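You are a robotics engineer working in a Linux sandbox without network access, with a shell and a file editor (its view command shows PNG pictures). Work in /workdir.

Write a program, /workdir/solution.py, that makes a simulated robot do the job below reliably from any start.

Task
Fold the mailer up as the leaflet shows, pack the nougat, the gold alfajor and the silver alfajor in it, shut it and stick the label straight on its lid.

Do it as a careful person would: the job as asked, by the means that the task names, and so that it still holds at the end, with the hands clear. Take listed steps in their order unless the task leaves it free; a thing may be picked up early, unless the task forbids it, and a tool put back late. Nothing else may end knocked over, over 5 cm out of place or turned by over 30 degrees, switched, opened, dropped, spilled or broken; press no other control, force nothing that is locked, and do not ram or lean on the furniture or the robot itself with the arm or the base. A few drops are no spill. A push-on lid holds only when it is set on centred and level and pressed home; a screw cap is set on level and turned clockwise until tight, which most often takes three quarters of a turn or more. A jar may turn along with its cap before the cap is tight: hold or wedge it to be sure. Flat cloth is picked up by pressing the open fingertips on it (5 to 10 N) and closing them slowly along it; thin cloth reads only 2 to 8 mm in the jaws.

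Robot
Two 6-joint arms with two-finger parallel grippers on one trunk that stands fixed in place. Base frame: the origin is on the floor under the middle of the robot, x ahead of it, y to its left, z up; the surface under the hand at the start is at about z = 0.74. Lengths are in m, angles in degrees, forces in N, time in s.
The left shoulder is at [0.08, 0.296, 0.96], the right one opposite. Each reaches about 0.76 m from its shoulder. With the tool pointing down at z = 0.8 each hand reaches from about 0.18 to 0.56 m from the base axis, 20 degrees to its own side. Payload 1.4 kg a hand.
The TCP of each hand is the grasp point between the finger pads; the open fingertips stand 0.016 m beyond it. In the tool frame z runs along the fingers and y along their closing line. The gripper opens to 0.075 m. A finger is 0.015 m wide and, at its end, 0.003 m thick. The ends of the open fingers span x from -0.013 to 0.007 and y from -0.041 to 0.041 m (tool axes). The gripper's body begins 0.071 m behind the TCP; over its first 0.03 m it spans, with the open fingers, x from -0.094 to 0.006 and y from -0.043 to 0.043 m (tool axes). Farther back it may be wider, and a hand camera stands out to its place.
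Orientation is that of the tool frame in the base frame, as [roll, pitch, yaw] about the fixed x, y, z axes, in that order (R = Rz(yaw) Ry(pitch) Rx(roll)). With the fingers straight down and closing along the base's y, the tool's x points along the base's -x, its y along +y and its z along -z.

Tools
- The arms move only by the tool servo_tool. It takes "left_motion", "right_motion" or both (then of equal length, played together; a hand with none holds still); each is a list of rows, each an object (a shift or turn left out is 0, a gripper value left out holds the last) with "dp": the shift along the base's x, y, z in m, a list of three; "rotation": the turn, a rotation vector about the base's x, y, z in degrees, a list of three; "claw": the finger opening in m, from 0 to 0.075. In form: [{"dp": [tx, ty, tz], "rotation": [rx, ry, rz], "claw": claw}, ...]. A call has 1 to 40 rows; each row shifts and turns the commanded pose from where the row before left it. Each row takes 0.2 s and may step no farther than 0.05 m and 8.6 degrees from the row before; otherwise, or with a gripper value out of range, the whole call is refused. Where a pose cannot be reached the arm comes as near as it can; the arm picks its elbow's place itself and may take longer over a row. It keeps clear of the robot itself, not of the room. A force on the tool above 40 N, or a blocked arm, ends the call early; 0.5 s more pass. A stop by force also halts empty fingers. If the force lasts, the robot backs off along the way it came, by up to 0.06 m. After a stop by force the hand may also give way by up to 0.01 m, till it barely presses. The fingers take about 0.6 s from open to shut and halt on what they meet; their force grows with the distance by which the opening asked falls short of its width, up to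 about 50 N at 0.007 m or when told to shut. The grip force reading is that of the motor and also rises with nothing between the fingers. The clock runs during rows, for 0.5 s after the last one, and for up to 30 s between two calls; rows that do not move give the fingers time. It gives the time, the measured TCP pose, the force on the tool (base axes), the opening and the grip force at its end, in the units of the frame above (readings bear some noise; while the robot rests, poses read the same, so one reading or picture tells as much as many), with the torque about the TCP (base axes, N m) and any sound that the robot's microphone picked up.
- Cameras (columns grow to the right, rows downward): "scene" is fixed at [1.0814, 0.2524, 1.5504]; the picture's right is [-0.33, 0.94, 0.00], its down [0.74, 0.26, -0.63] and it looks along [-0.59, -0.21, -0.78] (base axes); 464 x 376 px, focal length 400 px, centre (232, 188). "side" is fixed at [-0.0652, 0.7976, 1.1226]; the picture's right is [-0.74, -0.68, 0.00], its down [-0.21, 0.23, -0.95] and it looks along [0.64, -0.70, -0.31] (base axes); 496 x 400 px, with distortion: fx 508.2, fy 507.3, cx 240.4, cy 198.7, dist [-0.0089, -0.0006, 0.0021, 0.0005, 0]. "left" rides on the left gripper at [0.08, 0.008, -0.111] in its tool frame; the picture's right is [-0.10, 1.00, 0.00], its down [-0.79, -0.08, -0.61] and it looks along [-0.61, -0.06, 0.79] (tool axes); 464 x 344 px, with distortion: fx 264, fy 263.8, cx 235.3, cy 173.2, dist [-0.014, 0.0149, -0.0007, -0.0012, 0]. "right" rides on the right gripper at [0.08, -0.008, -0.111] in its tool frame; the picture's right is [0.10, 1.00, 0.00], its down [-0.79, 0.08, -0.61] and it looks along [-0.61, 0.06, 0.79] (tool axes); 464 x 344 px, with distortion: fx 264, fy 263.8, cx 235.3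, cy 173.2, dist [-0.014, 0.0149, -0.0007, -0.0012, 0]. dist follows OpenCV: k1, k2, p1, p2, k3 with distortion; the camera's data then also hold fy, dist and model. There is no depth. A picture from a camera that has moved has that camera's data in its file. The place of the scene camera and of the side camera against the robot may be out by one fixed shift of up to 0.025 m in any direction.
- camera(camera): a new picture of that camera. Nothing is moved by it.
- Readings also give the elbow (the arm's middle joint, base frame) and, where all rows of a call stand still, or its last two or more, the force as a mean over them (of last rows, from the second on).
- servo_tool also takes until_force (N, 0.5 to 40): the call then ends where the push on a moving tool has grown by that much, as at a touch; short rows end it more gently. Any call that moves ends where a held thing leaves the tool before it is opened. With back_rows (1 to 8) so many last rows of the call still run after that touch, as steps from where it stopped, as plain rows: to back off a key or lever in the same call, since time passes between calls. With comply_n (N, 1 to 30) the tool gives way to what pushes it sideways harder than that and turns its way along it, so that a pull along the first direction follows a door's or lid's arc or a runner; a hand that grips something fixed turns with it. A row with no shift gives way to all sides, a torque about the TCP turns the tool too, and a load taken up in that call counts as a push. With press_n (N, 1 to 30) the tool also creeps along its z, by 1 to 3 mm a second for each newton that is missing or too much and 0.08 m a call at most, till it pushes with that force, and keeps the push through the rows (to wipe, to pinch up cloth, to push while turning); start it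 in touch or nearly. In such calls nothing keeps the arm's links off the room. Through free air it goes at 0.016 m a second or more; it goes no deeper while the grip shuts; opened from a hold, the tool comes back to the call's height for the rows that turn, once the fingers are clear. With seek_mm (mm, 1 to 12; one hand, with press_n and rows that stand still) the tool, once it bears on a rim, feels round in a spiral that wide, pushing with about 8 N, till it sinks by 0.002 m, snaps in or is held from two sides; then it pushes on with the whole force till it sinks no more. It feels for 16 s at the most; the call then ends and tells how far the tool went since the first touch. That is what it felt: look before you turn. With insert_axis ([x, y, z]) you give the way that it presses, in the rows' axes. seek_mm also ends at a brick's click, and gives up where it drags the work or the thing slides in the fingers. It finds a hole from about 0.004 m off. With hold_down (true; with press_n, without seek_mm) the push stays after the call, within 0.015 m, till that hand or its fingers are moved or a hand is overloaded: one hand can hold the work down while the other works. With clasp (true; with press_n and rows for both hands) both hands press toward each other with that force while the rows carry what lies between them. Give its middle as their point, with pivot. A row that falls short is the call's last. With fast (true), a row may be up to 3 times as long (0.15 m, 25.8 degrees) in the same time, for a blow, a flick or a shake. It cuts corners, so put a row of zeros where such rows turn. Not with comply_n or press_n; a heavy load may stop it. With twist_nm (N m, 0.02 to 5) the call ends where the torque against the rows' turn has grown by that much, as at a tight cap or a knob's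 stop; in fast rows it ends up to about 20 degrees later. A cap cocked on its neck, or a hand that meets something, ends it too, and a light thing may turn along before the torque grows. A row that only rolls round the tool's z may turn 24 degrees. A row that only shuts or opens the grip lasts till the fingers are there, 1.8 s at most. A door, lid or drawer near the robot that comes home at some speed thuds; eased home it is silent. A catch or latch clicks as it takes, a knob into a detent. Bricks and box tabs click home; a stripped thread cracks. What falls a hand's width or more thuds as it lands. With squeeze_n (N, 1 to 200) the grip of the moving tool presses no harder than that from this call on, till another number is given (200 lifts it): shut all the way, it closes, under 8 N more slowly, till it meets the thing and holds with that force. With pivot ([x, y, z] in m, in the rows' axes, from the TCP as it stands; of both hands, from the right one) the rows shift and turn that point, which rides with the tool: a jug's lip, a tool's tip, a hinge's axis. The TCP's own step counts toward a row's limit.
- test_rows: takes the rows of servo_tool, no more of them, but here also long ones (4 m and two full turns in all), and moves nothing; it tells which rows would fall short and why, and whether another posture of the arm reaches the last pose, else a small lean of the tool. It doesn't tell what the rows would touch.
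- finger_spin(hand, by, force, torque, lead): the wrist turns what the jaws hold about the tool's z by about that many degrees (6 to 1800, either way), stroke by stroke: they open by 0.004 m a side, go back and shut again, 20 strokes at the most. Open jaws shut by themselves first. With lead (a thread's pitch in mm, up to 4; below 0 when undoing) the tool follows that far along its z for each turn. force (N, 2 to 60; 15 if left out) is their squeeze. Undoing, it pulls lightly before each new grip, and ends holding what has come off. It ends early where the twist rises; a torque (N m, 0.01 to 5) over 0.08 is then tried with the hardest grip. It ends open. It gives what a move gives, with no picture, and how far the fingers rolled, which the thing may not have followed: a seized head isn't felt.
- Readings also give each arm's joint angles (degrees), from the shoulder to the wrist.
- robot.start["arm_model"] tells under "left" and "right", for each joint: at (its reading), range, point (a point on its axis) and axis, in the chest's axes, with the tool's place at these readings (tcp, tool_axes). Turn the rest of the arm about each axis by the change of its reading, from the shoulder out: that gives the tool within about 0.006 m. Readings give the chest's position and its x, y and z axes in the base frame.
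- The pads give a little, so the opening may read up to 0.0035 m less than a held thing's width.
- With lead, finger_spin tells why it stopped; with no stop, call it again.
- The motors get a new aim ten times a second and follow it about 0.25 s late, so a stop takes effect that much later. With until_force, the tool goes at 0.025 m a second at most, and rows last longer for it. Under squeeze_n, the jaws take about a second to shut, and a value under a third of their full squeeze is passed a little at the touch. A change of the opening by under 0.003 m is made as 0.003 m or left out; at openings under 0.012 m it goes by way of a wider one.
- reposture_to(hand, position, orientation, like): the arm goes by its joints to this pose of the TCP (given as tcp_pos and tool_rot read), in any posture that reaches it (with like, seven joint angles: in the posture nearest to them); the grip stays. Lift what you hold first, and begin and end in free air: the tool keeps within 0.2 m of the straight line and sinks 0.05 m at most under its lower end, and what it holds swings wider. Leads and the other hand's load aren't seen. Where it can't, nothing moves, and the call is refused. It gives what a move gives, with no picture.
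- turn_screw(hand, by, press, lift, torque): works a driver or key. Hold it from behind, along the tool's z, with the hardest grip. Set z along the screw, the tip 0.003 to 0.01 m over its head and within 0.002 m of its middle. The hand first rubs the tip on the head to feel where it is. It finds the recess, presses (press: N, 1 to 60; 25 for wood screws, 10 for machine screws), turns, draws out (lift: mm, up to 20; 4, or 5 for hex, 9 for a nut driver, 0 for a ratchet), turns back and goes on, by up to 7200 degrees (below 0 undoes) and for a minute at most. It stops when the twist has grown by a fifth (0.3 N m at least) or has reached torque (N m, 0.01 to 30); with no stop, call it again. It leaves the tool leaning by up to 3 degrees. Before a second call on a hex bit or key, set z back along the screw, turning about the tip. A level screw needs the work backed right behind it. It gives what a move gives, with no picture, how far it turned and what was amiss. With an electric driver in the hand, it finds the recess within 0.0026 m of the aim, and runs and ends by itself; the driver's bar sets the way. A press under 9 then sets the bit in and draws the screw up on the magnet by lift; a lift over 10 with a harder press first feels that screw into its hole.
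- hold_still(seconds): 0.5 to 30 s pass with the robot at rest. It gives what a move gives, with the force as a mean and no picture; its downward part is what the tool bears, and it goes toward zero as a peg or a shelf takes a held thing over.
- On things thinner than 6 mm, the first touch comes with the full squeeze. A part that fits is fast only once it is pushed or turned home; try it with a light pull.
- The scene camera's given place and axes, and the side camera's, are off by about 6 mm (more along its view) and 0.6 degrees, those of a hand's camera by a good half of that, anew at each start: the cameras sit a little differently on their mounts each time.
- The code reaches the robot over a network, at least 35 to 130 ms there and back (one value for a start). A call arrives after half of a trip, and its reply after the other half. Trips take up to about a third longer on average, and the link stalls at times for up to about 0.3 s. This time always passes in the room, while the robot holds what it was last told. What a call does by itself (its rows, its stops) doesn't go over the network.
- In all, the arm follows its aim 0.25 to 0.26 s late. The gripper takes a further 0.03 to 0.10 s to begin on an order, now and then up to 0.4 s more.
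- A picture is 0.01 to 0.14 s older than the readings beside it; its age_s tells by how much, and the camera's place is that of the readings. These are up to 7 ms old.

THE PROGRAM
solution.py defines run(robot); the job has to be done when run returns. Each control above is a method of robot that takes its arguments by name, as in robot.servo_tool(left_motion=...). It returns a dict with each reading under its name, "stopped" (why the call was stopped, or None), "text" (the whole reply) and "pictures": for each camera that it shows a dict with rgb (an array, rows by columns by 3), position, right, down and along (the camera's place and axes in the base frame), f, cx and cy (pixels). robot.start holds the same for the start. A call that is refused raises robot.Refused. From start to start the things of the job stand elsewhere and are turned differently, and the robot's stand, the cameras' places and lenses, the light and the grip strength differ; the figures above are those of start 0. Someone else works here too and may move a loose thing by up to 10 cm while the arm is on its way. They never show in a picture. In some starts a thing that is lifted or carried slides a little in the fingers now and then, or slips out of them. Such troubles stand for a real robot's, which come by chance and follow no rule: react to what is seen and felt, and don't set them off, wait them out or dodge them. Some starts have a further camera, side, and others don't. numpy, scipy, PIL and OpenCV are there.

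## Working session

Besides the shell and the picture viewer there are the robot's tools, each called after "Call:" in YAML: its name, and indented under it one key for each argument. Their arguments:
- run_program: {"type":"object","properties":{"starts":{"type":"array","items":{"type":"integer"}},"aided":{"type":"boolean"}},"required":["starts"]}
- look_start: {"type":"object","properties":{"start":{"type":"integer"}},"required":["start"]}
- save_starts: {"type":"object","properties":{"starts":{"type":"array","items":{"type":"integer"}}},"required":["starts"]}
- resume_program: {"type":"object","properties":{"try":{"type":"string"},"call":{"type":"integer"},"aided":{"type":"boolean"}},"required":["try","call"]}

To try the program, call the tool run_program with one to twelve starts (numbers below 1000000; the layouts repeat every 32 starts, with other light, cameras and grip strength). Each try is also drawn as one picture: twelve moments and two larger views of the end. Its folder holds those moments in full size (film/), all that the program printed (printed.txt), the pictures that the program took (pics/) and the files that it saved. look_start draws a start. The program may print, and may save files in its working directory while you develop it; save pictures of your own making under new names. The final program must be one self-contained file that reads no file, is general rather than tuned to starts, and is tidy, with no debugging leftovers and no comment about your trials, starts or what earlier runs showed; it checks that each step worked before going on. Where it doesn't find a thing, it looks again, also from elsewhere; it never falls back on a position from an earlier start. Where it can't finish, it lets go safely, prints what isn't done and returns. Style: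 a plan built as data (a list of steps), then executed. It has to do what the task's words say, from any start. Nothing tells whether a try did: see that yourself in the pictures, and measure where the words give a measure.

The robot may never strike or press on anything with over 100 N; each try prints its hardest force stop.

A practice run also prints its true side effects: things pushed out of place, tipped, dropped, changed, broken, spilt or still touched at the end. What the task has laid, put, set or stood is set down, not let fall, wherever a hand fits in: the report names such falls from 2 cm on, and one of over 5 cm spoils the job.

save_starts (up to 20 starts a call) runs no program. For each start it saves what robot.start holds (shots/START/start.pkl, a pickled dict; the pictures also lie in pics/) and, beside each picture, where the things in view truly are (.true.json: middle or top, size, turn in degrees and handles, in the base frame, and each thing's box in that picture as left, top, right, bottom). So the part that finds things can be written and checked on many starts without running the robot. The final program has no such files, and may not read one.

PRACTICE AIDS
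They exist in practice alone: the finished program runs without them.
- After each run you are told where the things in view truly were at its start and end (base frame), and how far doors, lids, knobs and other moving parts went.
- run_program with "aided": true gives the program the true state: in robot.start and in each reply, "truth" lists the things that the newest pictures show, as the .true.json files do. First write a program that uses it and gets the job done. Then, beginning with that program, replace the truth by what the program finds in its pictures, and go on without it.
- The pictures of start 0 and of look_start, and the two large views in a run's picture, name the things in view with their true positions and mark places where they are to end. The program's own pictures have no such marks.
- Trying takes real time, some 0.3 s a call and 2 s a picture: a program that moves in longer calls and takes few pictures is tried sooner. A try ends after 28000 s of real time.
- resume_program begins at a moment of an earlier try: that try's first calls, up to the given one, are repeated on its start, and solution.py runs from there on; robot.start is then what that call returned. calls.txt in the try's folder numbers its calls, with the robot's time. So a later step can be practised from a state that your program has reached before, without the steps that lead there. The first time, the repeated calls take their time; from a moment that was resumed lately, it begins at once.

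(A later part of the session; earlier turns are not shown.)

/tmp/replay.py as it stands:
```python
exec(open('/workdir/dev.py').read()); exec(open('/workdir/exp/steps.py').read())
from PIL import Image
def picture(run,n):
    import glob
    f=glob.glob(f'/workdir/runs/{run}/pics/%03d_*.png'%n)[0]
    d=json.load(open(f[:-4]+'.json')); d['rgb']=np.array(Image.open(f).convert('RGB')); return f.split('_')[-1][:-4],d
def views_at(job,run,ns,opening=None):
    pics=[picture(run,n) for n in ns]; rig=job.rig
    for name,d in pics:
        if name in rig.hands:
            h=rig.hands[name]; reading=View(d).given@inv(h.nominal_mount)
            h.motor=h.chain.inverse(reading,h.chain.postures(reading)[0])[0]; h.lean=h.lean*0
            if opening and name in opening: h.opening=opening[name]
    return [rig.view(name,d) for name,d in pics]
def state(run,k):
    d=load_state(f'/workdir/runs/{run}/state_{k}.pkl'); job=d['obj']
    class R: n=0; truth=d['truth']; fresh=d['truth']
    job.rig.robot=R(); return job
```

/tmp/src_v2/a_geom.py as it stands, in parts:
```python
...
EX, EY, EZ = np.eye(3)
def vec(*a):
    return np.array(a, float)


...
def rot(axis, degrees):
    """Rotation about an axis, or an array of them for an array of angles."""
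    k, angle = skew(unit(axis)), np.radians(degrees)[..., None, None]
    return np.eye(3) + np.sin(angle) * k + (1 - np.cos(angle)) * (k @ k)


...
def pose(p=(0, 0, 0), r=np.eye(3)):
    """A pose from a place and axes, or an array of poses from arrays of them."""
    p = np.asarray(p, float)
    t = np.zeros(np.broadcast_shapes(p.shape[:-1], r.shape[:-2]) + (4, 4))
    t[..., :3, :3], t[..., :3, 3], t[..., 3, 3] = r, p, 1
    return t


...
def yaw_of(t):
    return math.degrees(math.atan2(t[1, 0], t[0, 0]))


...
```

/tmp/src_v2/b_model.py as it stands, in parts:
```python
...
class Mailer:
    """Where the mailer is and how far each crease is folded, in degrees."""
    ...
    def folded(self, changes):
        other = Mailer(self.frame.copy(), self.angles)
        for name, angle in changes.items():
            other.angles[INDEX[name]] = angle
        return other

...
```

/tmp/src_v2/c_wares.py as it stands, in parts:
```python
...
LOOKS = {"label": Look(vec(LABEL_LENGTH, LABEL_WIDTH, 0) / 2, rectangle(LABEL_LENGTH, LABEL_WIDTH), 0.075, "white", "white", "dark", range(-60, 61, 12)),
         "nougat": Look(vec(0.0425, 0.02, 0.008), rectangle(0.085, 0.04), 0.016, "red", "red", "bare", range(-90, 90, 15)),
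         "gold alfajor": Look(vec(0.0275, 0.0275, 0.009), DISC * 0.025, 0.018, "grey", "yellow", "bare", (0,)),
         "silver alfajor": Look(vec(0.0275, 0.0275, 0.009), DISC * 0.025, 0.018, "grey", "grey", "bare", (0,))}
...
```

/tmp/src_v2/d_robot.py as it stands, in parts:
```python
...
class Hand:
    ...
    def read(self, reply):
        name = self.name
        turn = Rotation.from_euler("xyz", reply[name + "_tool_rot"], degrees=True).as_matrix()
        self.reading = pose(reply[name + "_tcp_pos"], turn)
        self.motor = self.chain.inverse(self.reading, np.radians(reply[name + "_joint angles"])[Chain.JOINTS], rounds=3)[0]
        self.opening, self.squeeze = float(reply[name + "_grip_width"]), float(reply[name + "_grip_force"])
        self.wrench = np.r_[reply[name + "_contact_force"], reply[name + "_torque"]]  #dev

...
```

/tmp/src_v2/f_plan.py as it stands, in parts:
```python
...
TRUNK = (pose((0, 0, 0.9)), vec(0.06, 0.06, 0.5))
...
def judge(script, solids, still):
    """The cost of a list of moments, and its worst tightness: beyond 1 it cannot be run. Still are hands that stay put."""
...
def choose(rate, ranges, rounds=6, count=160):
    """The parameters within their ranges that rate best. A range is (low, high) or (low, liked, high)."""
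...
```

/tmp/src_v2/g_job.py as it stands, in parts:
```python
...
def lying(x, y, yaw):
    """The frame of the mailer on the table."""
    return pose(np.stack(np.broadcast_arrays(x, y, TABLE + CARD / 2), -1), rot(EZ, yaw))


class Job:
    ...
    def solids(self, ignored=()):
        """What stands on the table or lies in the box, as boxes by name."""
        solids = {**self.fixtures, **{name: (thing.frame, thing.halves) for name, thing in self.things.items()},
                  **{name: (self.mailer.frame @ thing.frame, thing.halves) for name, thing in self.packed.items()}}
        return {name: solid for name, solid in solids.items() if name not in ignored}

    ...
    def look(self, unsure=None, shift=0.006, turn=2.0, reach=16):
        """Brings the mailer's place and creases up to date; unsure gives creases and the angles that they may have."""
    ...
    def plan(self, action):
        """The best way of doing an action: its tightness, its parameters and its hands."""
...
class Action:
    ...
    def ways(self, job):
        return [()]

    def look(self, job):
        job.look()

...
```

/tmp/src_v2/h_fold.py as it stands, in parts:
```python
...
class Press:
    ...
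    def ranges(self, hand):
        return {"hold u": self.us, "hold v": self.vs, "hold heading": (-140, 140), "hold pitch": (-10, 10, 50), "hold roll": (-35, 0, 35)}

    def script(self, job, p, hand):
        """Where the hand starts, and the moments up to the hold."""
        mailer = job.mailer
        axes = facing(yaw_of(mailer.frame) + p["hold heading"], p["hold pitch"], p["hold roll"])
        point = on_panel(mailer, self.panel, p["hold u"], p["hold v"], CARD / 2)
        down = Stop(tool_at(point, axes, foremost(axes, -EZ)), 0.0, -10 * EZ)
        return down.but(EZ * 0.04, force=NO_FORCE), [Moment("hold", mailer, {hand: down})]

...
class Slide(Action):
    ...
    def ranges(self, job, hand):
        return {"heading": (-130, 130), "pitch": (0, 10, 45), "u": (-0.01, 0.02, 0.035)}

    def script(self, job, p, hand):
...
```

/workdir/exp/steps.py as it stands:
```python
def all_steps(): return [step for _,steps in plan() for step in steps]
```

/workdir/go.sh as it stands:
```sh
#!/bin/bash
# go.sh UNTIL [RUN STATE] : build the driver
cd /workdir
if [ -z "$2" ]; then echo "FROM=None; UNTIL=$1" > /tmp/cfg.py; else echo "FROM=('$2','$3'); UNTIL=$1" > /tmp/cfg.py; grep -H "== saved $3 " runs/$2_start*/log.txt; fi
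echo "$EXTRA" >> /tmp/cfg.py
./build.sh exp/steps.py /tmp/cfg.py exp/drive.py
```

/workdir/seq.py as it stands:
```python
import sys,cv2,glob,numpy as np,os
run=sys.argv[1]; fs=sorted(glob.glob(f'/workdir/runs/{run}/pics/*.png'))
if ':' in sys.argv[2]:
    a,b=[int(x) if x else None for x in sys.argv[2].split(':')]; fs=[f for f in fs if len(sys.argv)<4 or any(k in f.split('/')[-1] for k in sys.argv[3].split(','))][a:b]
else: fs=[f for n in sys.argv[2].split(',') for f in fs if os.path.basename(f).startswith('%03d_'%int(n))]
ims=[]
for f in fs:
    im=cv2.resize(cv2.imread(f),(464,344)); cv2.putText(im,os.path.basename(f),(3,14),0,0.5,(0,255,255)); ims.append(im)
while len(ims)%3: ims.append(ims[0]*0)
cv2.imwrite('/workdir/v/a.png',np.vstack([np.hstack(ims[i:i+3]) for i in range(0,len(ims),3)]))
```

```bash
cd /workdir; ./go.sh 54 >/dev/null; cat dev.py | head -20; cat src/f_plan.py | sed -n 1,200p; grep -h "PLAN Carry front" runs/083*/log.txt runs/078*/log.txt runs/076*/log.txt | cut -c1-120; cp /tmp/final_v2.py solution.py
```

```text
import pickle,json,glob,os,sys,time
for f in sorted(glob.glob('/workdir/src/*.py')): exec(compile(open(f).read(),f,'exec'))
exec(open('/workdir/devhead.py').read())
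def truth_of(s):
    T={}
    for f in glob.glob(f'/workdir/shots/{s}/pics/*.true.json'):
        for t in json.load(open(f))['things']: T.setdefault(t['name'],t)
    return T
def start_of(s): return pickle.load(open(f'/workdir/shots/{s}/start.pkl','rb'))
def true_frame(m): return pose([*m['centre'][:2],0.7415],rot(EZ,m['yaw']+90))
def overlay(view,mailer,scale=2,flip=False):
    img=cv2.resize(view.rgb.astype('u1'),None,fx=scale,fy=scale,interpolation=cv2.INTER_CUBIC)
    hid=cv2.resize(view.hidden,None,fx=scale,fy=scale); cs,_=cv2.findContours(hid,cv2.RETR_LIST,cv2.CHAIN_APPROX_NONE); cv2.drawContours(img,cs,-1,(90,90,255),1)
    if mailer is not None:
        poses=mailer.poses(); P=np.einsum("nij,nj->ni",poses[EDGE_OWNER,:3,:3],EDGE_POINT)+poses[EDGE_OWNER,:3,3]
        f,r=cast(poses,view.pose[:3,3],P); uv,z=view.project(P); vis=(r>1-0.005/np.maximum(z,.01))&(z>0.02)
        for u in uv[vis]: cv2.circle(img,tuple(np.round((u+.5)*scale-.5).astype(int)),0,(255,255,0),-1)
        o,pts,px,n,w=outline_in(view,poses)
        if len(px):
            off,found,seen=find_rims(view,px,n,3)


# ---------------------------------------------------------------- keeping clear

def gripper_balls():
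    """Balls that fill the shut gripper: centres in the tool frame, radii, and the side of the finger (or 0)."""
    balls = []
    heights, backs, fronts, thicknesses = np.array(FINGER_SECTIONS)[::-1].T
    for z in (0.0145, 0.009, 0.002, -0.007, -0.018, -0.031, -0.046, -0.066):
        back, front, radius = (np.interp(z, heights, part) for part in (backs, fronts, thicknesses / 2))
        for x in np.linspace(back + radius, front - radius, 2 if z > -0.01 else 3 if z > -0.05 else 4):
            balls += [(x, s * radius, z, radius, s) for s in (1, -1)]
    balls += [(x, y, -0.085, 0.016, 0) for x in (-0.083, -0.045, -0.007) for y in (-0.029, 0, 0.029)]
    balls += [(-0.044, 0, -0.12, 0.035, 0), (-0.044, 0, -0.166, 0.04, 0), (0.015, 0, -0.128, 0.016, 0), (0.055, 0, -0.128, 0.016, 0)]
    balls += [(0.095, y, -0.119, 0.022, 0) for y in (-0.008, 0.008)]
    balls = np.array(balls)
    return balls[:, :3], balls[:, 3], balls[:, 4]


BALL_CENTRE, BALL_RADIUS, BALL_SIDE = gripper_balls()
ARM_BALLS = np.array([(0, 0, 0, 1), (0, 0, 1, 0), (0, 0.25, 0.75, 0), (0, 0.5, 0.5, 0), (0, 0.75, 0.25, 0), (0, 1, 0, 0)])
RADII = np.r_[BALL_RADIUS, 0.04, 0.045, 0.04, 0.04, 0.045, 0.055]
ON_FINGER = np.r_[BALL_SIDE != 0, np.zeros(len(ARM_BALLS), bool)]
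ON_TIP = ON_FINGER & (np.resize(BALL_CENTRE[:, 2], len(RADII)) > -0.035)
ROOM = np.r_[np.clip(0.2 * (np.linalg.norm(BALL_CENTRE - EZ * TIP, axis=1) - 0.007), 0, 0.016), [0.02] * len(ARM_BALLS)]
COARSE = (RADII > 0.009) | (np.arange(len(RADII)) % 6 < 2)
TRUNK = (pose((0, 0, 0.9)), vec(0.06, 0.06, 0.5))
PEDESTAL = (pose((0, 0, 0.5)), vec(0.146, 0.45, 0.35))


def panel_boxes():
    """Boxes that fill the panels of the flat blank: name, panel number, pose and half sizes."""
    boxes = []
    for i, name in enumerate(NAMES):
        low, high = OUTLINES[i].min(0), OUTLINES[i].max(0)
        if name.endswith("wing"):
            side = np.sign(low[1])
            low[0], high[0] = 0.168, 0.218
            boxes.append((name + " root", i, pose((0.1645, side * 0.1, 0), rot(EZ, side * 50)), vec(0.03, 0.02, CARD / 2)))
        boxes.append((name, i, pose((low + high) / 2), (high - low + EZ * CARD) / 2))
    return boxes


PANEL_BOXES = panel_boxes()


def solids_of(mailer):
    """The panels that stand off the table, as boxes by name: pose and half sizes."""
    poses = mailer.poses()
    return {name: (poses[i] @ place, halves) for name, i, place, halves in PANEL_BOXES
            if poses[i, 2, 2] < 0.999 or poses[i, 2, 3] > TABLE + 0.01}


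def posed_balls(hand, tools, claw):
    """Centres of an arm's balls for an array of poses, and how far its joints go into their last degrees."""
    q, bones = hand.chain.postures(tools)
    centres = (BALL_CENTRE + np.outer(BALL_SIDE, EY) * np.asarray(claw)[..., None, None] / 2) @ np.swapaxes(tools[..., :3, :3], -1, -2) + tools[..., None, :3, 3]
    low, high = hand.limits(0.15)
    return np.concatenate([centres, ARM_BALLS @ bones], -2), np.maximum(np.maximum(low - q, q - high), 0) / 0.13


def distances(points, solids):
    """How far each point is outside each of these boxes."""
    frames, halves = (np.array(part) for part in zip(*solids.values()))
    axes = frames[:, :3, :3].transpose(1, 2, 0).reshape(3, -1).astype(np.float32)
    origins = np.einsum("bji,bj->ib", frames[:, :3, :3], frames[:, :3, 3]).astype(np.float32)
    beyond = np.abs((points.astype(np.float32) @ axes).reshape(*points.shape[:-1], 3, -1) - origins) - halves.T.astype(np.float32)
    return np.sqrt((np.maximum(beyond, 0) ** 2).sum(-2)) + np.minimum(beyond.max(-2), 0)


def crowding(centres, solids, touch, extra=0.0, radii=RADII):
    """For each ball, how much of the room it should have is taken: 0 for none, 1 where it runs into something."""
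    room = ROOM + extra
    taken = (room - (centres[..., 2] - radii - TABLE)) / (room + 0.008) * ~(ON_FINGER & ("table" in touch))
    allowed = ON_FINGER[:, None] & np.array([name in touch for name in solids])
    wanted = np.where(allowed, 0, np.asarray(room)[..., None] + 0.004)
    share = (wanted - distances(centres, solids) + radii[:, None]) / (wanted + np.where(allowed, 0.006, 0.001))
    return np.maximum(np.maximum(taken, (share * ~(ON_TIP[:, None] & ("all" in touch))).max(-1)), 0)


def widened(centres, tools, claw):
    """The balls with the jaws wide open, as the robot takes them when it keeps clear of itself."""
    sides = np.r_[BALL_SIDE, np.zeros(len(ARM_BALLS))][:, None]
    return centres + sides * (tools[..., :3, 1] * (0.0375 - np.asarray(claw)[..., None] / 2))[..., None, :]


def cramping(wide):
    """The same against the robot's pedestal."""
    beyond = np.abs(wide[..., :len(BALL_SIDE), :] - PEDESTAL[0][:3, 3]) - PEDESTAL[1]
    distance = np.linalg.norm(np.maximum(beyond, 0), axis=-1) + np.minimum(beyond.max(-1), 0) - BALL_RADIUS
    return np.maximum((0.04 - distance + np.where(BALL_SIDE == 0, 0.008, 0.02)) / 0.025, 0).max(-1, keepdims=True)


def jostling(one, other, extra=0.0):
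    """The same between the two arms."""
    one, other = one[..., COARSE, :], other[..., COARSE, :]
    squared = (one ** 2).sum(-1)[..., None] + (other ** 2).sum(-1)[..., None, :] - 2 * one @ np.swapaxes(other, -1, -2)
    distance = np.sqrt(np.maximum(squared, 0)) - RADII[COARSE] - RADII[COARSE, None]
    return np.maximum((0.03 + extra - distance.min(-1)) / (0.03 + extra), 0)


class Moment:
    """A moment of a planned action: its phase, the mailer's shape, and the stops of the hands that move."""

    def __init__(self, phase, mailer, stops):
        self.phase, self.mailer, self.stops = phase, mailer, stops


def judge(script, solids, still):
    """The cost of a list of moments, and its worst tightness: beyond 1 it cannot be run. Still are hands that stay put."""
    cost, worst, placed = 0, 0, {}
    wide = {hand: posed_balls(hand, hand.tool(), 0.075)[0] for hand in still}
    for moment in script:
        around, parts = {**solids, **solids_of(moment.mailer)}, []
        for hand, stop in moment.stops.items():
            centres, strain = posed_balls(hand, stop.tool, stop.claw)
            placed[hand] = (centres, stop.touch)
            wide[hand] = widened(centres, stop.tool, stop.claw)
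            parts += [np.minimum(strain, 0.6 + 0.4 * strain), cramping(wide[hand])]
        parts += [crowding(centres, around, touch) for centres, touch in placed.values()]
        if len(wide) == 2:
            parts.append(jostling(*wide.values()))
        for part in parts:
            cost = cost + part.max(-1) ** 2 + 0.1 * (part ** 2).sum(-1)
            worst = np.maximum(worst, part.max(-1))
        if judge.verbose and max(p.max() for p in parts) > judge.verbose:  #dev
            trace("  key", moment.phase, [h.name for h in moment.stops], [(round(float(p.max()), 2), int(p.argmax())) for p in parts], culprits(placed, around))  #dev
    return cost, worst


judge.verbose = False  #dev
RANDOM = np.random.default_rng(1)


def choose(rate, ranges, rounds=6, count=160):
    """The parameters within their ranges that rate best. A range is (low, high) or (low, liked, high)."""
    low, high = (np.array([r[k] for r in ranges.values()], float) for k in (0, -1))
    liked = np.array([r[1] if len(r) == 3 else np.nan for r in ranges.values()])
    trial = RANDOM.uniform(low, high, (2 * count, len(low)))
    for _ in range(rounds):
        cost, worst = rate(dict(zip(ranges, trial.T)))
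        cost = cost + np.nansum(((trial - liked) / (high - low + 1e-9)) ** 2, 1)
        order = np.argsort(cost)[:count // 8]
        elite, best = trial[order], (float(cost[order[0]]), float(worst[order[0]]), dict(zip(ranges, trial[order[0]])))
        parents = elite[RANDOM.integers(len(elite), size=(3, count))]
        fresh = (parents[0] + elite[0]) / 2 + 0.6 * (parents[1] - parents[2]) + RANDOM.normal(0, 0.025, parents[0].shape) * (high - low)
        trial = np.vstack([elite[:4], np.clip(fresh, low, high)])
    return best


def route(hand, stop, other, solids, caution=0):
    """Stops that take a hand to this one by its joints, round everything; None if there is no such way.
    Caution widens the berth that it gives the other arm."""
    begin, end = hand.joints(), hand.solve(stop.tool)[0]
    claw = max(hand.opening, stop.claw or 0)
    still = posed_balls(other, other.tool(), 0.075)[0]
    radii = RADII + (hand.carries.halves[0] if hand.carries else 0) * (np.arange(len(RADII)) < 4)
    shares = np.linspace(0, 1, 25)
    blend = np.array([np.interp(shares, (0, 0.33, 0.67, 1), row) for row in np.eye(4)]).T
    extra = 0.015 * np.minimum(np.minimum(shares, 1 - shares) * 5, 1)[:, None]

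    def corners(p):
        bulge = np.stack(list(p.values()), -1).reshape(-1, 2, 6)
        return np.linspace(begin, end, 4) + np.pad(bulge, ((0, 0), (1, 1), (0, 0)))

    def tightness(q):
        tools = hand.chain.tools(q)
        centres, strain = posed_balls(hand, tools, claw)
        wide = widened(centres, tools, claw)
        taken = np.maximum(crowding(centres, solids, (), extra, radii).max(-1), jostling(wide, still, (2.5 + 2 * caution) * extra).max(-1))
        return np.maximum(taken, np.maximum(strain.max(-1), cramping(wide)[..., 0]) * 0.8)

    def rate(p):
        q = corners(p)
        taken = tightness(blend @ q)
        taken = taken - np.maximum(np.maximum(direct[0] * (1 - shares * 8), direct[-1] * (shares * 8 - 7)) - 0.3, 0)
        return (np.maximum(taken, 0) ** 3).sum(1) + 0.15 * np.linalg.norm(np.diff(q, axis=1), axis=2).sum(1), taken[:, 1:-1].max(1)

    direct = tightness(begin + (end - begin) * shares[:, None])
    if direct.max() < 0.25:
        return [stop]
    for span in (0.3, 0.7):
        _, worst, p = choose(rate, {k: (-span, 0, span) for k in range(12)}, 6, 48)
        if worst < 0.8:
            first, second = hand.chain.tools(corners(p)[0, 1:3])
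            return [Stop(first), stop.but(tool=second), stop]
    trace("no route", hand.name, worst, direct.round(1))  #dev
    return None
PLAN Carry front ['right', -1, 32] cost 2.59 worst 0.73 8 u=-0.105 v=-0.0298 aim=52.7 call 203
PLAN Carry front ['right', -1, 32] cost 3.42 worst 1.05 8 u=-0.105 v=-0.0136 aim=59.2 call 205
PLAN Carry front ['right', -1, 22] cost 2.43 worst 0.56 2 u=-0.105 v=-0.044 aim=43.4 call 254
PLAN Carry front ['right', -1, 32] cost 2.66 worst 0.77 8 u=-0.105 v=-0.0305 aim=52.1 call 257
PLAN Carry front ['right', -1, 32] cost 2.45 worst 0.68 8 u=-0.105 v=-0.0332 aim=49.9 call 261
PLAN Carry front ['right', -1, 32] cost 2.52 worst 0.69 8 u=-0.105 v=-0.0302 aim=52.3 call 277
PLAN Carry front ['right', -1, 32] cost 3.05 worst 0.84 8 u=-0.105 v=-0.0235 aim=55.7 call 204
PLAN Carry front ['right', -1, 32] cost 3.97 worst 0.99 8 u=-0.105 v=-0.0125 aim=60.7 call 218
PLAN Carry front ['right', -1, 32] cost 2.64 worst 0.77 8 u=-0.105 v=-0.03 aim=52.4 call 255
PLAN Carry front ['right', -1, 32] cost 2.99 worst 0.92 8 u=-0.105 v=-0.0226 aim=55.2 call 269
PLAN Carry front ['right', -1, 32] cost 2.68 worst 0.70 8 u=-0.105 v=-0.0297 aim=53.1 call 210
PLAN Carry front ['right', -1, 22] cost 1.97 worst 0.47 2 u=-0.097 v=-0.00391 aim=35.8 call 228
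PLAN Carry front ['right', -1, 32] cost 2.62 worst 0.74 8 u=-0.105 v=-0.0287 aim=53.2 call 216
PLAN Carry front ['right', -1, 32] cost 2.55 worst 0.73 8 u=-0.105 v=-0.0319 aim=51 call 252
PLAN Carry front ['right', -1, 32] cost 2.50 worst 0.87 8 u=-0.098 v=-0.00217 aim=45.7 call 282
PLAN Carry front ['right', -1, 32] cost 2.80 worst 0.86 8 u=-0.105 v=-0.0259 aim=53.9 call 219
PLAN Carry front ['right', -1, 32] cost 3.35 worst 1.02 8 u=-0.105 v=-0.0155 aim=58.7 call 225
PLAN Carry front ['right', -1, 32] cost 2.44 worst 0.69 8 u=-0.105 v=-0.033 aim=49.8 call 239
PLAN Carry front ['right', -1, 32] cost 2.51 worst 0.71 8 u=-0.105 v=-0.0256 aim=53.9 call 253
PLAN Carry front ['right', -1, 32] cost 3.70 worst 0.99 8 u=-0.105 v=-0.0126 aim=60.6 call 218
PLAN Carry front ['right', -1, 32] cost 2.33 worst 0.63 6 u=-0.105 v=-0.0409 aim=44.5 call 210
PLAN Carry front ['right', -1, 32] cost 3.17 worst 0.97 8 u=-0.105 v=-0.0172 aim=57.8 call 291
PLAN Carry front ['right', -1, 32] cost 1.72 worst 0.46 6 u=-0.0935 v=0.000633 aim=31.2 call 228
PLAN Carry front ['right', -1, 32] cost 2.97 worst 0.90 8 u=-0.105 v=-0.0252 aim=54.5 call 229
PLAN Carry front ['left', 1, 32] cost 2.69 worst 0.75 8 u=-0.0968 v=0.00309 aim=-41.2 call 290
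PLAN Carry front ['right', -1, 32] cost 3.19 worst 1.04 8 u=-0.105 v=-0.0176 aim=57.1 call 220
PLAN Carry front ['right', -1, 22] cost 1.73 worst 0.33 2 u=-0.098 v=-0.00232 aim=36.6 call 254
PLAN Carry front ['right', -1, 32] cost 3.35 worst 1.05 8 u=-0.105 v=-0.0161 aim=58.2 call 451
PLAN Carry front ['right', -1, 32] cost 3.53 worst 1.07 8 u=-0.105 v=-0.0152 aim=59 call 227
PLAN Carry front ['right', -1, 22] cost 2.35 worst 0.58 2 u=-0.105 v=-0.0439 aim=42.9 call 267
PLAN Carry front ['left', 1, 32] cost 3.15 worst 1.19 8 u=-0.0932 v=0.00252 aim=-35 call 233
PLAN Carry front ['right', -1, 32] cost 3.23 worst 0.85 8 u=-0.0856 v=-0.00147 aim=29.1 call 213
PLAN Carry front ['right', -1, 32] cost 4.97 worst 0.99 8 u=-0.105 v=-0.0115 aim=62.1 call 272
PLAN Carry front ['right', -1, 32] cost 2.87 worst 0.79 8 u=-0.105 v=-0.0275 aim=54.2 call 258
PLAN Carry front ['right', -1, 32] cost 2.18 worst 0.56 6 u=-0.105 v=-0.0444 aim=42.6 call 240
PLAN Carry front ['right', -1, 32] cost 2.26 worst 0.71 8 u=-0.105 v=-0.0381 aim=46.2 call 254
PLAN Carry front ['right', -1, 32] cost 2.48 worst 0.71 8 u=-0.105 v=-0.038 aim=46.4 call 266
PLAN Carry front ['right', -1, 22] cost 1.83 worst 0.42 2 u=-0.0978 v=-0.00304 aim=37.3 call 209
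PLAN Carry front ['left', 1, 22] cost 2.85 worst 1.10 8 u=-0.0972 v=0.00163 aim=-36.1 call 291
```

```bash
cd /workdir; cat > /tmp/cf.py <<'E'
exec(open('/tmp/replay.py').read())
import io
LOG=None
def trace(*a): pass
def show_plan(*a): pass
st=sys.argv[1]
job=state(st,11)
print([ (h.name,np.degrees(h.offset).round(1)) for h in job.rig.hands.values()])
step=plan()[3][1][2]
job.things={}; job.fixtures={'trunk':TRUNK}
for x,y,yaw,f in [(0.397,0.21,6,47),(0.397,0.21,6,44),(0.397,0.21,6,52),(0.397,0.21,0,47),(0.397,0.175,0,47),(0.39,0.21,6,47),(0.38,0.21,6,47),(0.41,0.21,6,47),(0.38,0.175,0,47),(0.41,0.175,0,47),(0.39,0.13,0,47),(0.39,0.19,-8,47),(0.39,0.19,10,47)]:
    job.mailer=Mailer(lying(x,y,yaw),job.mailer.angles).folded({'front':f})
    out=[]
    for way in step.ways(job):
        c,w,p=choose(lambda p: judge(step.script(job,p,*way),job.solids(),[]),step.ranges(job,*way))
        if w<3: out.append('%s%+d/%d %.2f'%(way[0].name[0],way[1],way[2],w))
    print(x,y,yaw,f,out,flush=True)
E
python3 /tmp/cf.py 085_start198 > /tmp/a.txt & python3 /tmp/cf.py 085_start277; wait; cat /tmp/a.txt
```

```text
[('left', array([-0.6, -0.7,  0.6, -1. ,  1.4,  2.4])), ('right', array([ 1.8,  0.2, -0.8, -2.3,  1.8, -1.4]))]
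0.397 0.21 6 47 ['r+1/22 2.33', 'r-1/22 0.95', 'l+1/22 1.66', 'l-1/22 1.45', 'r+1/32 2.33', 'r-1/32 0.95', 'l+1/32 1.65', 'l-1/32 1.47']
0.397 0.21 6 44 ['r+1/22 2.33', 'r-1/22 0.94', 'l+1/22 1.65', 'l-1/22 1.44', 'r+1/32 2.33', 'r-1/32 0.96', 'l+1/32 1.65', 'l-1/32 1.45']
0.397 0.21 6 52 ['r+1/22 2.33', 'r-1/22 0.95', 'l+1/22 1.68', 'l-1/22 1.46', 'r+1/32 2.35', 'r-1/32 0.96', 'l+1/32 1.65', 'l-1/32 1.49']
0.397 0.21 0 47 ['r+1/22 2.63', 'r-1/22 0.90', 'l+1/22 1.95', 'l-1/22 1.68', 'r+1/32 2.74', 'r-1/32 0.78', 'l+1/32 1.87', 'l-1/32 1.68']
0.397 0.175 0 47 ['r+1/22 2.50', 'r-1/22 0.71', 'l+1/22 1.84', 'l-1/22 1.64', 'r+1/32 2.60', 'r-1/32 0.69', 'l+1/32 1.84', 'l-1/32 1.63']
0.39 0.21 6 47 ['r+1/22 2.33', 'r-1/22 0.96', 'l+1/22 1.54', 'l-1/22 1.38', 'r+1/32 2.35', 'r-1/32 0.98', 'l+1/32 1.54', 'l-1/32 1.36']
0.38 0.21 6 47 ['r+1/22 2.33', 'r-1/22 1.03', 'l+1/22 1.44', 'l-1/22 1.23', 'r+1/32 2.40', 'r-1/32 1.02', 'l+1/32 1.46', 'l-1/32 1.24']
0.41 0.21 6 47 ['r+1/22 2.36', 'r-1/22 1.09', 'l+1/22 1.88', 'l-1/22 1.66', 'r+1/32 2.36', 'r-1/32 1.11', 'l+1/32 1.88', 'l-1/32 1.66']
0.38 0.175 0 47 ['r+1/22 2.66', 'r-1/22 0.70', 'l+1/22 1.52', 'l-1/22 1.38', 'r+1/32 2.73', 'r-1/32 0.68', 'l+1/32 1.59', 'l-1/32 1.37']
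0.41 0.175 0 47 ['r+1/22 2.39', 'r-1/22 0.84', 'l+1/22 2.06', 'l-1/22 1.87', 'r+1/32 2.52', 'r-1/32 0.76', 'l+1/32 2.07', 'l-1/32 1.88']
0.39 0.13 0 47 ['r+1/22 2.38', 'r-1/22 0.66', 'l+1/22 1.61', 'l-1/22 1.73', 'r+1/32 2.43', 'r-1/32 0.68', 'l+1/32 1.61', 'l-1/32 1.75']
0.39 0.19 -8 47 ['r-1/22 0.65', 'l+1/22 2.01', 'l-1/22 1.75', 'r-1/32 0.56', 'l+1/32 2.00', 'l-1/32 1.75']
0.39 0.19 10 47 ['r+1/22 1.95', 'r-1/22 1.05', 'l+1/22 1.26', 'l-1/22 1.35', 'r+1/32 1.98', 'r-1/32 1.05', 'l+1/32 1.28', 'l-1/32 1.39']
[('left', array([ 1.2, -0.8,  0.6, -1.4, -0.7,  1.3])), ('right', array([-0.4, -0.4,  1.3,  0.8,  2.5, -0.7]))]
0.397 0.21 6 47 ['r+1/22 2.29', 'r-1/22 0.94', 'l+1/22 1.68', 'l-1/22 1.50', 'r+1/32 2.29', 'r-1/32 0.97', 'l+1/32 1.67', 'l-1/32 1.47']
0.397 0.21 6 44 ['r+1/22 2.29', 'r-1/22 0.99', 'l+1/22 1.68', 'l-1/22 1.49', 'r+1/32 2.29', 'r-1/32 0.95', 'l+1/32 1.68', 'l-1/32 1.48']
0.397 0.21 6 52 ['r+1/22 2.29', 'r-1/22 0.94', 'l+1/22 1.67', 'l-1/22 1.47', 'r+1/32 2.33', 'r-1/32 0.94', 'l+1/32 1.68', 'l-1/32 1.49']
0.397 0.21 0 47 ['r+1/22 2.59', 'r-1/22 0.89', 'l+1/22 1.89', 'l-1/22 1.70', 'r+1/32 2.70', 'r-1/32 0.76', 'l+1/32 1.95', 'l-1/32 1.70']
0.397 0.175 0 47 ['r+1/22 2.46', 'r-1/22 0.74', 'l+1/22 1.87', 'l-1/22 1.65', 'r+1/32 2.56', 'r-1/32 0.74', 'l+1/32 1.86', 'l-1/32 1.65']
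0.39 0.21 6 47 ['r+1/22 2.29', 'r-1/22 0.99', 'l+1/22 1.57', 'l-1/22 1.39', 'r+1/32 2.31', 'r-1/32 1.03', 'l+1/32 1.57', 'l-1/32 1.40']
0.38 0.21 6 47 ['r+1/22 2.29', 'r-1/22 1.07', 'l+1/22 1.47', 'l-1/22 1.26', 'r+1/32 2.36', 'r-1/32 1.07', 'l+1/32 1.47', 'l-1/32 1.27']
0.41 0.21 6 47 ['r+1/22 2.34', 'r-1/22 1.10', 'l+1/22 1.85', 'l-1/22 1.66', 'r+1/32 2.32', 'r-1/32 1.08', 'l+1/32 1.91', 'l-1/32 1.68']
0.38 0.175 0 47 ['r+1/22 2.62', 'r-1/22 0.74', 'l+1/22 1.55', 'l-1/22 1.74', 'r+1/32 2.69', 'r-1/32 0.73', 'l+1/32 1.62', 'l-1/32 1.41']
0.41 0.175 0 47 ['r+1/22 2.36', 'r-1/22 0.75', 'l+1/22 2.09', 'l-1/22 1.88', 'r+1/32 2.48', 'r-1/32 0.84', 'l+1/32 2.09', 'l-1/32 1.89']
0.39 0.13 0 47 ['r+1/22 2.35', 'r-1/22 0.72', 'l+1/22 1.63', 'l-1/22 1.71', 'r+1/32 2.40', 'r-1/32 0.72', 'l+1/32 1.62', 'l-1/32 1.74']
0.39 0.19 -8 47 ['r-1/22 0.65', 'l+1/22 2.02', 'l-1/22 1.78', 'r-1/32 0.58', 'l+1/32 2.02', 'l-1/32 1.79']
0.39 0.19 10 47 ['r+1/22 1.92', 'r-1/22 1.05', 'l+1/22 1.29', 'l-1/22 1.36', 'r+1/32 1.94', 'r-1/32 1.05', 'l+1/32 1.28', 'l-1/32 1.38']
```

```bash
cd /workdir; cat > /tmp/cf2.py <<'E'
exec(open('/tmp/replay.py').read())
def trace(*a): print(*a)
def show_plan(*a): pass
job=state('085_start198',11)
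print({k:(v[0][:3,3].round(3),v[1]) for k,v in job.fixtures.items()}, yaw_of(job.label))
step=plan()[3][1][2]
top=pose((0.475,-0.126,0.815),rot(EZ,-78+90)); look=LOOKS['label']
job.fixtures['label']=(top,look.halves+0.002); job.fixtures['label feeder']=(top @ pose((0.041, 0, -look.top / 2)), vec(0.06, 0.06, look.top / 2))
job.things['gold alfajor'].frame=pose((0.392,-0.115,0.749)); job.things['silver alfajor'].frame=pose((0.335,-0.265,0.749)); job.things['nougat'].frame=pose((0.664,0.409,0.748))
for x,y,yaw,f in [(0.397,0.21,6,47),(0.397,0.21,0,47),(0.39,0.19,0,47),(0.39,0.175,0,47),(0.39,0.21,-6,47)]:
    job.mailer=Mailer(lying(x,y,yaw),job.mailer.angles).folded({'front':f})
    out=[]
    for way in step.ways(job):
        c,w,p=choose(lambda p: judge(step.script(job,p,*way),job.solids(),[]),step.ranges(job,*way))
        if w<3: out.append('%s%+d/%d %.2f'%(way[0].name[0],way[1],way[2],w))
        if way[0].name=='right' and way[1]==-1 and way[2]==32 and yaw==6:
            print(p); judge.verbose=0.6; judge(step.script(job,p,*way),job.solids(),[]); judge.verbose=False
    print(x,y,yaw,f,out,flush=True)
E
python3 /tmp/cf2.py; grep -h "PLAN Carry front\|bounds" runs/*_start{12,44,76,108,140,172,204,236,268}/log.txt 2>/dev/null | cut -c1-130; ls -d runs/*_start{12,44,76,108,140,172,204,236,268} 2>/dev/null
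```

```text
{'trunk': (array([0. , 0. , 0.9]), array([0.06, 0.06, 0.5 ])), 'label': (array([ 0.422, -0.204,  0.815]), array([0.0445, 0.0295, 0.002 ])), 'label feeder': (array([ 0.461, -0.193,  0.778]), array([0.06  , 0.06  , 0.0375])), 'leaflet': (array([ 0.778, -0.195,  0.851]), array([0.05, 0.21, 0.15]))} 15.946822869386516
{'u': np.float64(-0.10489780779974124), 'v': np.float64(-0.011636933928765547), 'aim': np.float64(61.55274618743419)}
  key fold ['right'] [(0.36, 2), (0.0, 0), (0.97, 48)] ['r:right back ear']
0.397 0.21 6 47 ['r+1/22 2.29', 'r-1/22 0.94', 'l+1/22 1.68', 'l-1/22 1.50', 'r+1/32 2.29', 'r-1/32 0.97', 'l+1/32 1.67', 'l-1/32 1.47']
0.397 0.21 0 47 ['r+1/22 2.59', 'r-1/22 0.82', 'l+1/22 1.89', 'l-1/22 1.69', 'r+1/32 2.70', 'r-1/32 0.85', 'l+1/32 1.89', 'l-1/32 1.70']
0.39 0.19 0 47 ['r+1/22 2.57', 'r-1/22 0.76', 'l+1/22 1.77', 'l-1/22 1.57', 'r+1/32 2.67', 'r-1/32 0.74', 'l+1/32 1.78', 'l-1/32 1.57']
0.39 0.175 0 47 ['r+1/22 2.53', 'r-1/22 0.77', 'l+1/22 1.74', 'l-1/22 1.56', 'r+1/32 2.61', 'r-1/32 0.74', 'l+1/32 1.77', 'l-1/32 1.54']
0.39 0.21 -6 47 ['r-1/22 0.69', 'l+1/22 1.95', 'l-1/22 1.72', 'r-1/32 0.71', 'l+1/32 1.94', 'l-1/32 1.71']
```

```bash
cd /workdir; ls runs/086_start1036/pics/*.png | wc -l; python3 seq.py 086_start1036 287,288,289,290,291,292; ls runs/086_start1036/pics | sed -n 1,400p | grep png | tr '\n' ' ' | cut -c1-1500; sed -n '/^def survey/,/^def /p;/^def find_bounds/,/^def /p' src/*.py
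```

```text
121
000_left.png 000_right.png 000_scene.png 000_side.png 001_scene.png 002_left.png 003_right.png 007_left.png 009_left.png 012_left.png 014_left.png 017_left.png 021_right.png 023_right.png 026_right.png 028_right.png 030_right.png 034_scene.png 035_scene.png 037_left.png 038_right.png 041_left.png 042_right.png 044_left.png 045_right.png 048_left.png 049_right.png 051_left.png 052_right.png 058_scene.png 059_left.png 060_right.png 066_scene.png 067_left.png 068_right.png 071_scene.png 072_left.png 073_right.png 079_scene.png 080_left.png 081_right.png 084_left.png 087_left.png 090_left.png 092_left.png 094_left.png 098_right.png 101_right.png 103_right.png 106_right.png 108_right.png 110_scene.png 113_scene.png 114_left.png 115_right.png 126_scene.png 127_left.png 128_right.png 131_scene.png 132_left.png 133_right.png 143_scene.png 144_left.png 145_right.png 148_scene.png 149_left.png 150_right.png 162_scene.png 163_left.png 164_right.png 167_scene.png 168_left.png 169_right.png 182_scene.png 183_left.png 184_right.png 189_scene.png 190_left.png 191_right.png 201_scene.png 202_left.png 203_right.png 206_scene.png 207_left.png 208_right.png 219_scene.png 220_left.png 221_right.png 224_scene.png 225_left.png 226_right.png 237_scene.png 238_left.png 239_right.png 242_scene.png 243_left.png 244_right.png 254_scene.png 255_left.png 256_right.png 259_scene.png 260_left.png 261_right.png 271_scene.png 272_left.png 273_right.png 276_scene.png 277_left.png 278_right.png 288_scene.png 2
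def find_bounds(views, cell=0.005):
    """The table's near left corner, and that of the leaflet, behind which no view shows bare table."""
    patches = [Patch(view, pose(TABLE_MIDDLE), TABLE_HALVES, cell) for view in views]
    x, y, _ = np.moveaxis(patches[0].grid + TABLE_MIDDLE, -1, 0)
    # A camera that is nearer than the edge takes the table's front face for a part of its top.
    trust = [patch.seen * np.where((x < view.pose[0, 3] + 0.01) | (x > 0.4), 1, 0.2) for view, patch in zip(views, patches)]
    seen = np.sum(trust, 0)
    share = sum(weight * patch.tints(wood_colour(view))["bare"] for weight, view, patch in zip(trust, views, patches)) / np.maximum(seen, 0.1)
    table = best_corner((share - 0.6) * np.minimum(seen, 2) * ((x < 0.42) | (y > 0.2)) * (y > -0.45), cell, (1, -1))
    leaflet = best_corner((0.45 - share) * np.minimum(seen, 3) * (x > 0.56) * (y > -0.4) * (y < table[1] - 0.1), cell, (1, -1))
    return table, leaflet


# ---------------------------------------------------------------- the robot

TIP = 0.016
FRICTION = np.radians([0.41, 0.32, 0.48, 1.0, 0.92, 0.93])
FRICTION_PER_LOAD = np.radians([0, 0.14, 0.13, 0.14, 0, 0])
SCATTER = np.radians([0.12, 0.2, 0.3, 0.3, 0.15, 0.15])
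BACKLASH = np.radians([0.13, 0.10, 0.06, 0.17, 0.12, 0.14])
STIFFNESS = vec(80, 80, 80, 10, 10, 10)
ROW_TIME = 0.2


class Unfinished(Exception):
    """A step could not be done."""


class Stop:
    """A point of a hand's path: its pose, its jaw opening, the force that it exerts at a spot of the tool,
    and what its fingers may touch. The pose may be an array of candidates."""

    def __init__(self, tool, claw=None, force=(0, 0, 0), touch=(), spot=(0, 0, TIP)):
        self.tool, self.claw, self.force, self.touch, self.spot = tool, claw, np.asarray(force, float), touch, spot

    def load(self):
        return np.r_[self.force, self.spot]

    def but(self, shift=(0, 0, 0), **changes):
        other = copy.copy(self)
        other.__dict__.update(changes)
        other.tool = pose(other.tool[..., :3, 3] + shift, other.tool[..., :3, :3])
        return other

    def carried(self, motion):
        return self.but(tool=motion @ self.tool)

    def back(self, distance):
        """Drawn back along the fingers, without force."""
        return self.but(self.tool[..., :3, 2] * -np.asarray(distance)[..., None], force=np.zeros(3))


class Hand:
    """One arm: what its motors read, where it was told to be, and where its tool truly is."""

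    def __init__(self, name, start):
        self.name, self.side = name, SIDES[name]
        self.chain = Chain(start["arm_model"][name], np.array(start["chest position"]))
        self.offset = np.zeros(6)
        self.lean = np.zeros(6)
        self.habit = np.tile([1.0, 0.0], (6, 1))
        self.habit_doubt = np.tile(np.diag([0.15, math.radians(0.25)]) ** 2, (6, 1, 1))
        self.calibrated, self.adrift, self.carries, self.grip = False, False, None, None
        self.read(start)
        self.aim = self.reading.copy()
        self.goal = self.tool()
        self.claw, self.load, self.touch = self.opening, np.zeros(6), ()
        self.mount = self.nominal_mount = inv(self.reading) @ View(start["pictures"][name]).given

    def read(self, reply):
        name = self.name
        turn = Rotation.from_euler("xyz", reply[name + "_tool_rot"], degrees=True).as_matrix()
        self.reading = pose(reply[name + "_tcp_pos"], turn)
        self.motor = self.chain.inverse(self.reading, np.radians(reply[name + "_joint angles"])[Chain.JOINTS], rounds=3)[0]
        self.opening, self.squeeze = float(reply[name + "_grip_width"]), float(reply[name + "_grip_force"])
        self.wrench = np.r_[reply[name + "_contact_force"], reply[name + "_torque"]]  #dev

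    def joints(self):
        return self.motor + self.offset - BACKLASH * self.lean

    def tool(self):
        return self.chain.forward(self.joints())

    def limits(self, spare=0.0):
        low = self.chain.low + self.offset + 0.035
        low[2] = max(low[2], math.radians(21))
        return low + spare, self.chain.high + self.offset - 0.035 - spare

    def solve(self, target, seed=None, spare=0.0):
        """True joint angles for a pose, and by how much it is missed; spare keeps them off their limits."""
        limits = self.limits(spare)
        return self.chain.inverse(target, np.clip(self.chain.postures(target)[0], *limits) if seed is None else seed, limits)

    def band(self, q):
        return FRICTION + FRICTION_PER_LOAD * np.abs(self.chain.load(q))

    def lead(self, q, lean):
        """How far a command has to be ahead of the motors to keep them going that way."""
        return self.habit[:, 0] * self.band(q) * lean + self.habit[:, 1]

    def asked(self):
        return self.chain.inverse(self.aim, self.motor)[0]

    def learn(self, moved):
        """Adapts the friction's size and bias to how far the joints trail after a move through free air."""
        miss = self.asked() - self.motor - self.lead(self.motor, self.lean)
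        for j, band in enumerate(self.band(self.motor)):
            if moved[j] and abs(miss[j]) < 0.02:
                slope = vec(band * self.lean[j], 1)
                spread = self.habit_doubt[j] @ slope
                gain = spread / (slope @ spread + SCATTER[j] ** 2)
                self.habit[j] += gain * miss[j]
                self.habit_doubt[j] -= 0.9 * np.outer(gain, spread)

    def held(self):
        """The stop at which the hand was last told to stay."""
        return Stop(self.goal, self.claw, self.load[:3], self.touch, self.load[3:])

    def command(self, q, lean, load):
        """The pose to ask for, so that the joints rest at q when they come from the side of lean and exert the load."""
        jac, tool = self.chain.jacobian(q)
        torques = jac.T @ np.r_[load[:3], np.cross(tool[:3, :3] @ load[3:], load[:3])]
        wanted = q - self.offset + BACKLASH * lean + self.lead(q, lean) + torques / STIFFNESS
        return self.chain.forward(np.clip(wanted, self.chain.low + 0.006, self.chain.high - 0.006))

    def push(self):
        """The force that the tool exerts, as far as the joints' lag shows it while they move."""
        torque = STIFFNESS * (self.asked() - self.motor - self.lead(self.motor, self.lean))
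        weight = 1 / (STIFFNESS * SCATTER)
        return np.linalg.lstsq(self.chain.jacobian(self.motor)[0][:3].T * weight[:, None], torque * weight, rcond=None)[0]


def between(a, b, share):
def survey(rig, hands):
    """Pictures of the whole table, from the fixed camera and from these hands, which are parked before and after."""
    views = [rig.view(rig.fixed[0])]
    for x, y, z, heading, pitch, roll in LOOKOUTS:
        rig.move({hand: Stop(pose((x, hand.side * y, z), facing(hand.side * heading, pitch, hand.side * roll)), 0.0) for hand in hands}, 0.25, free=True)
        views += [rig.view(hand.name) for hand in hands]
    rig.move({hand: parked(hand) for hand in hands}, 0.25, free=True)
    return views


def sightings(rig, hand, blank):
```

View /workdir/v/a.png

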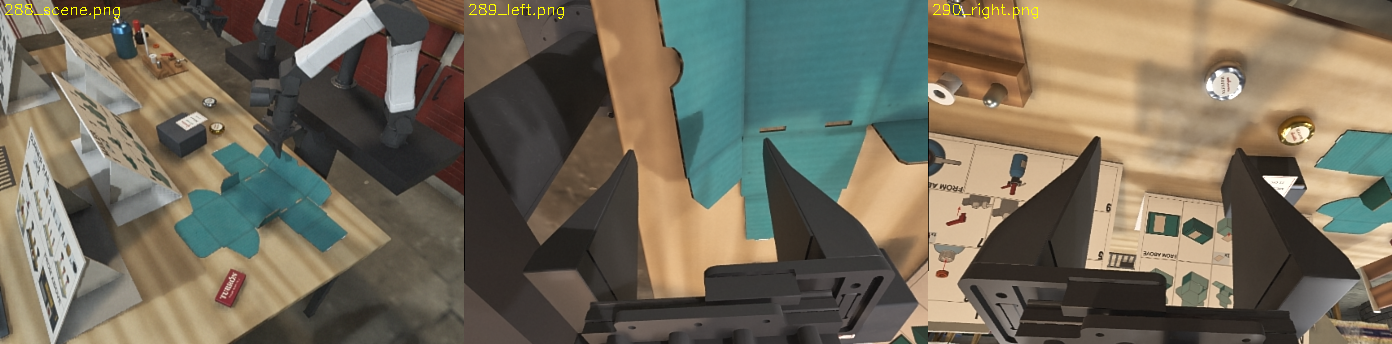

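Call:
save_starts:
  starts: [1036]

```text
shots/1036: start.pkl, pics/000_scene.true.json, pics/000_right.true.json, pics/000_left.true.json, pics/000_side.true.json
```

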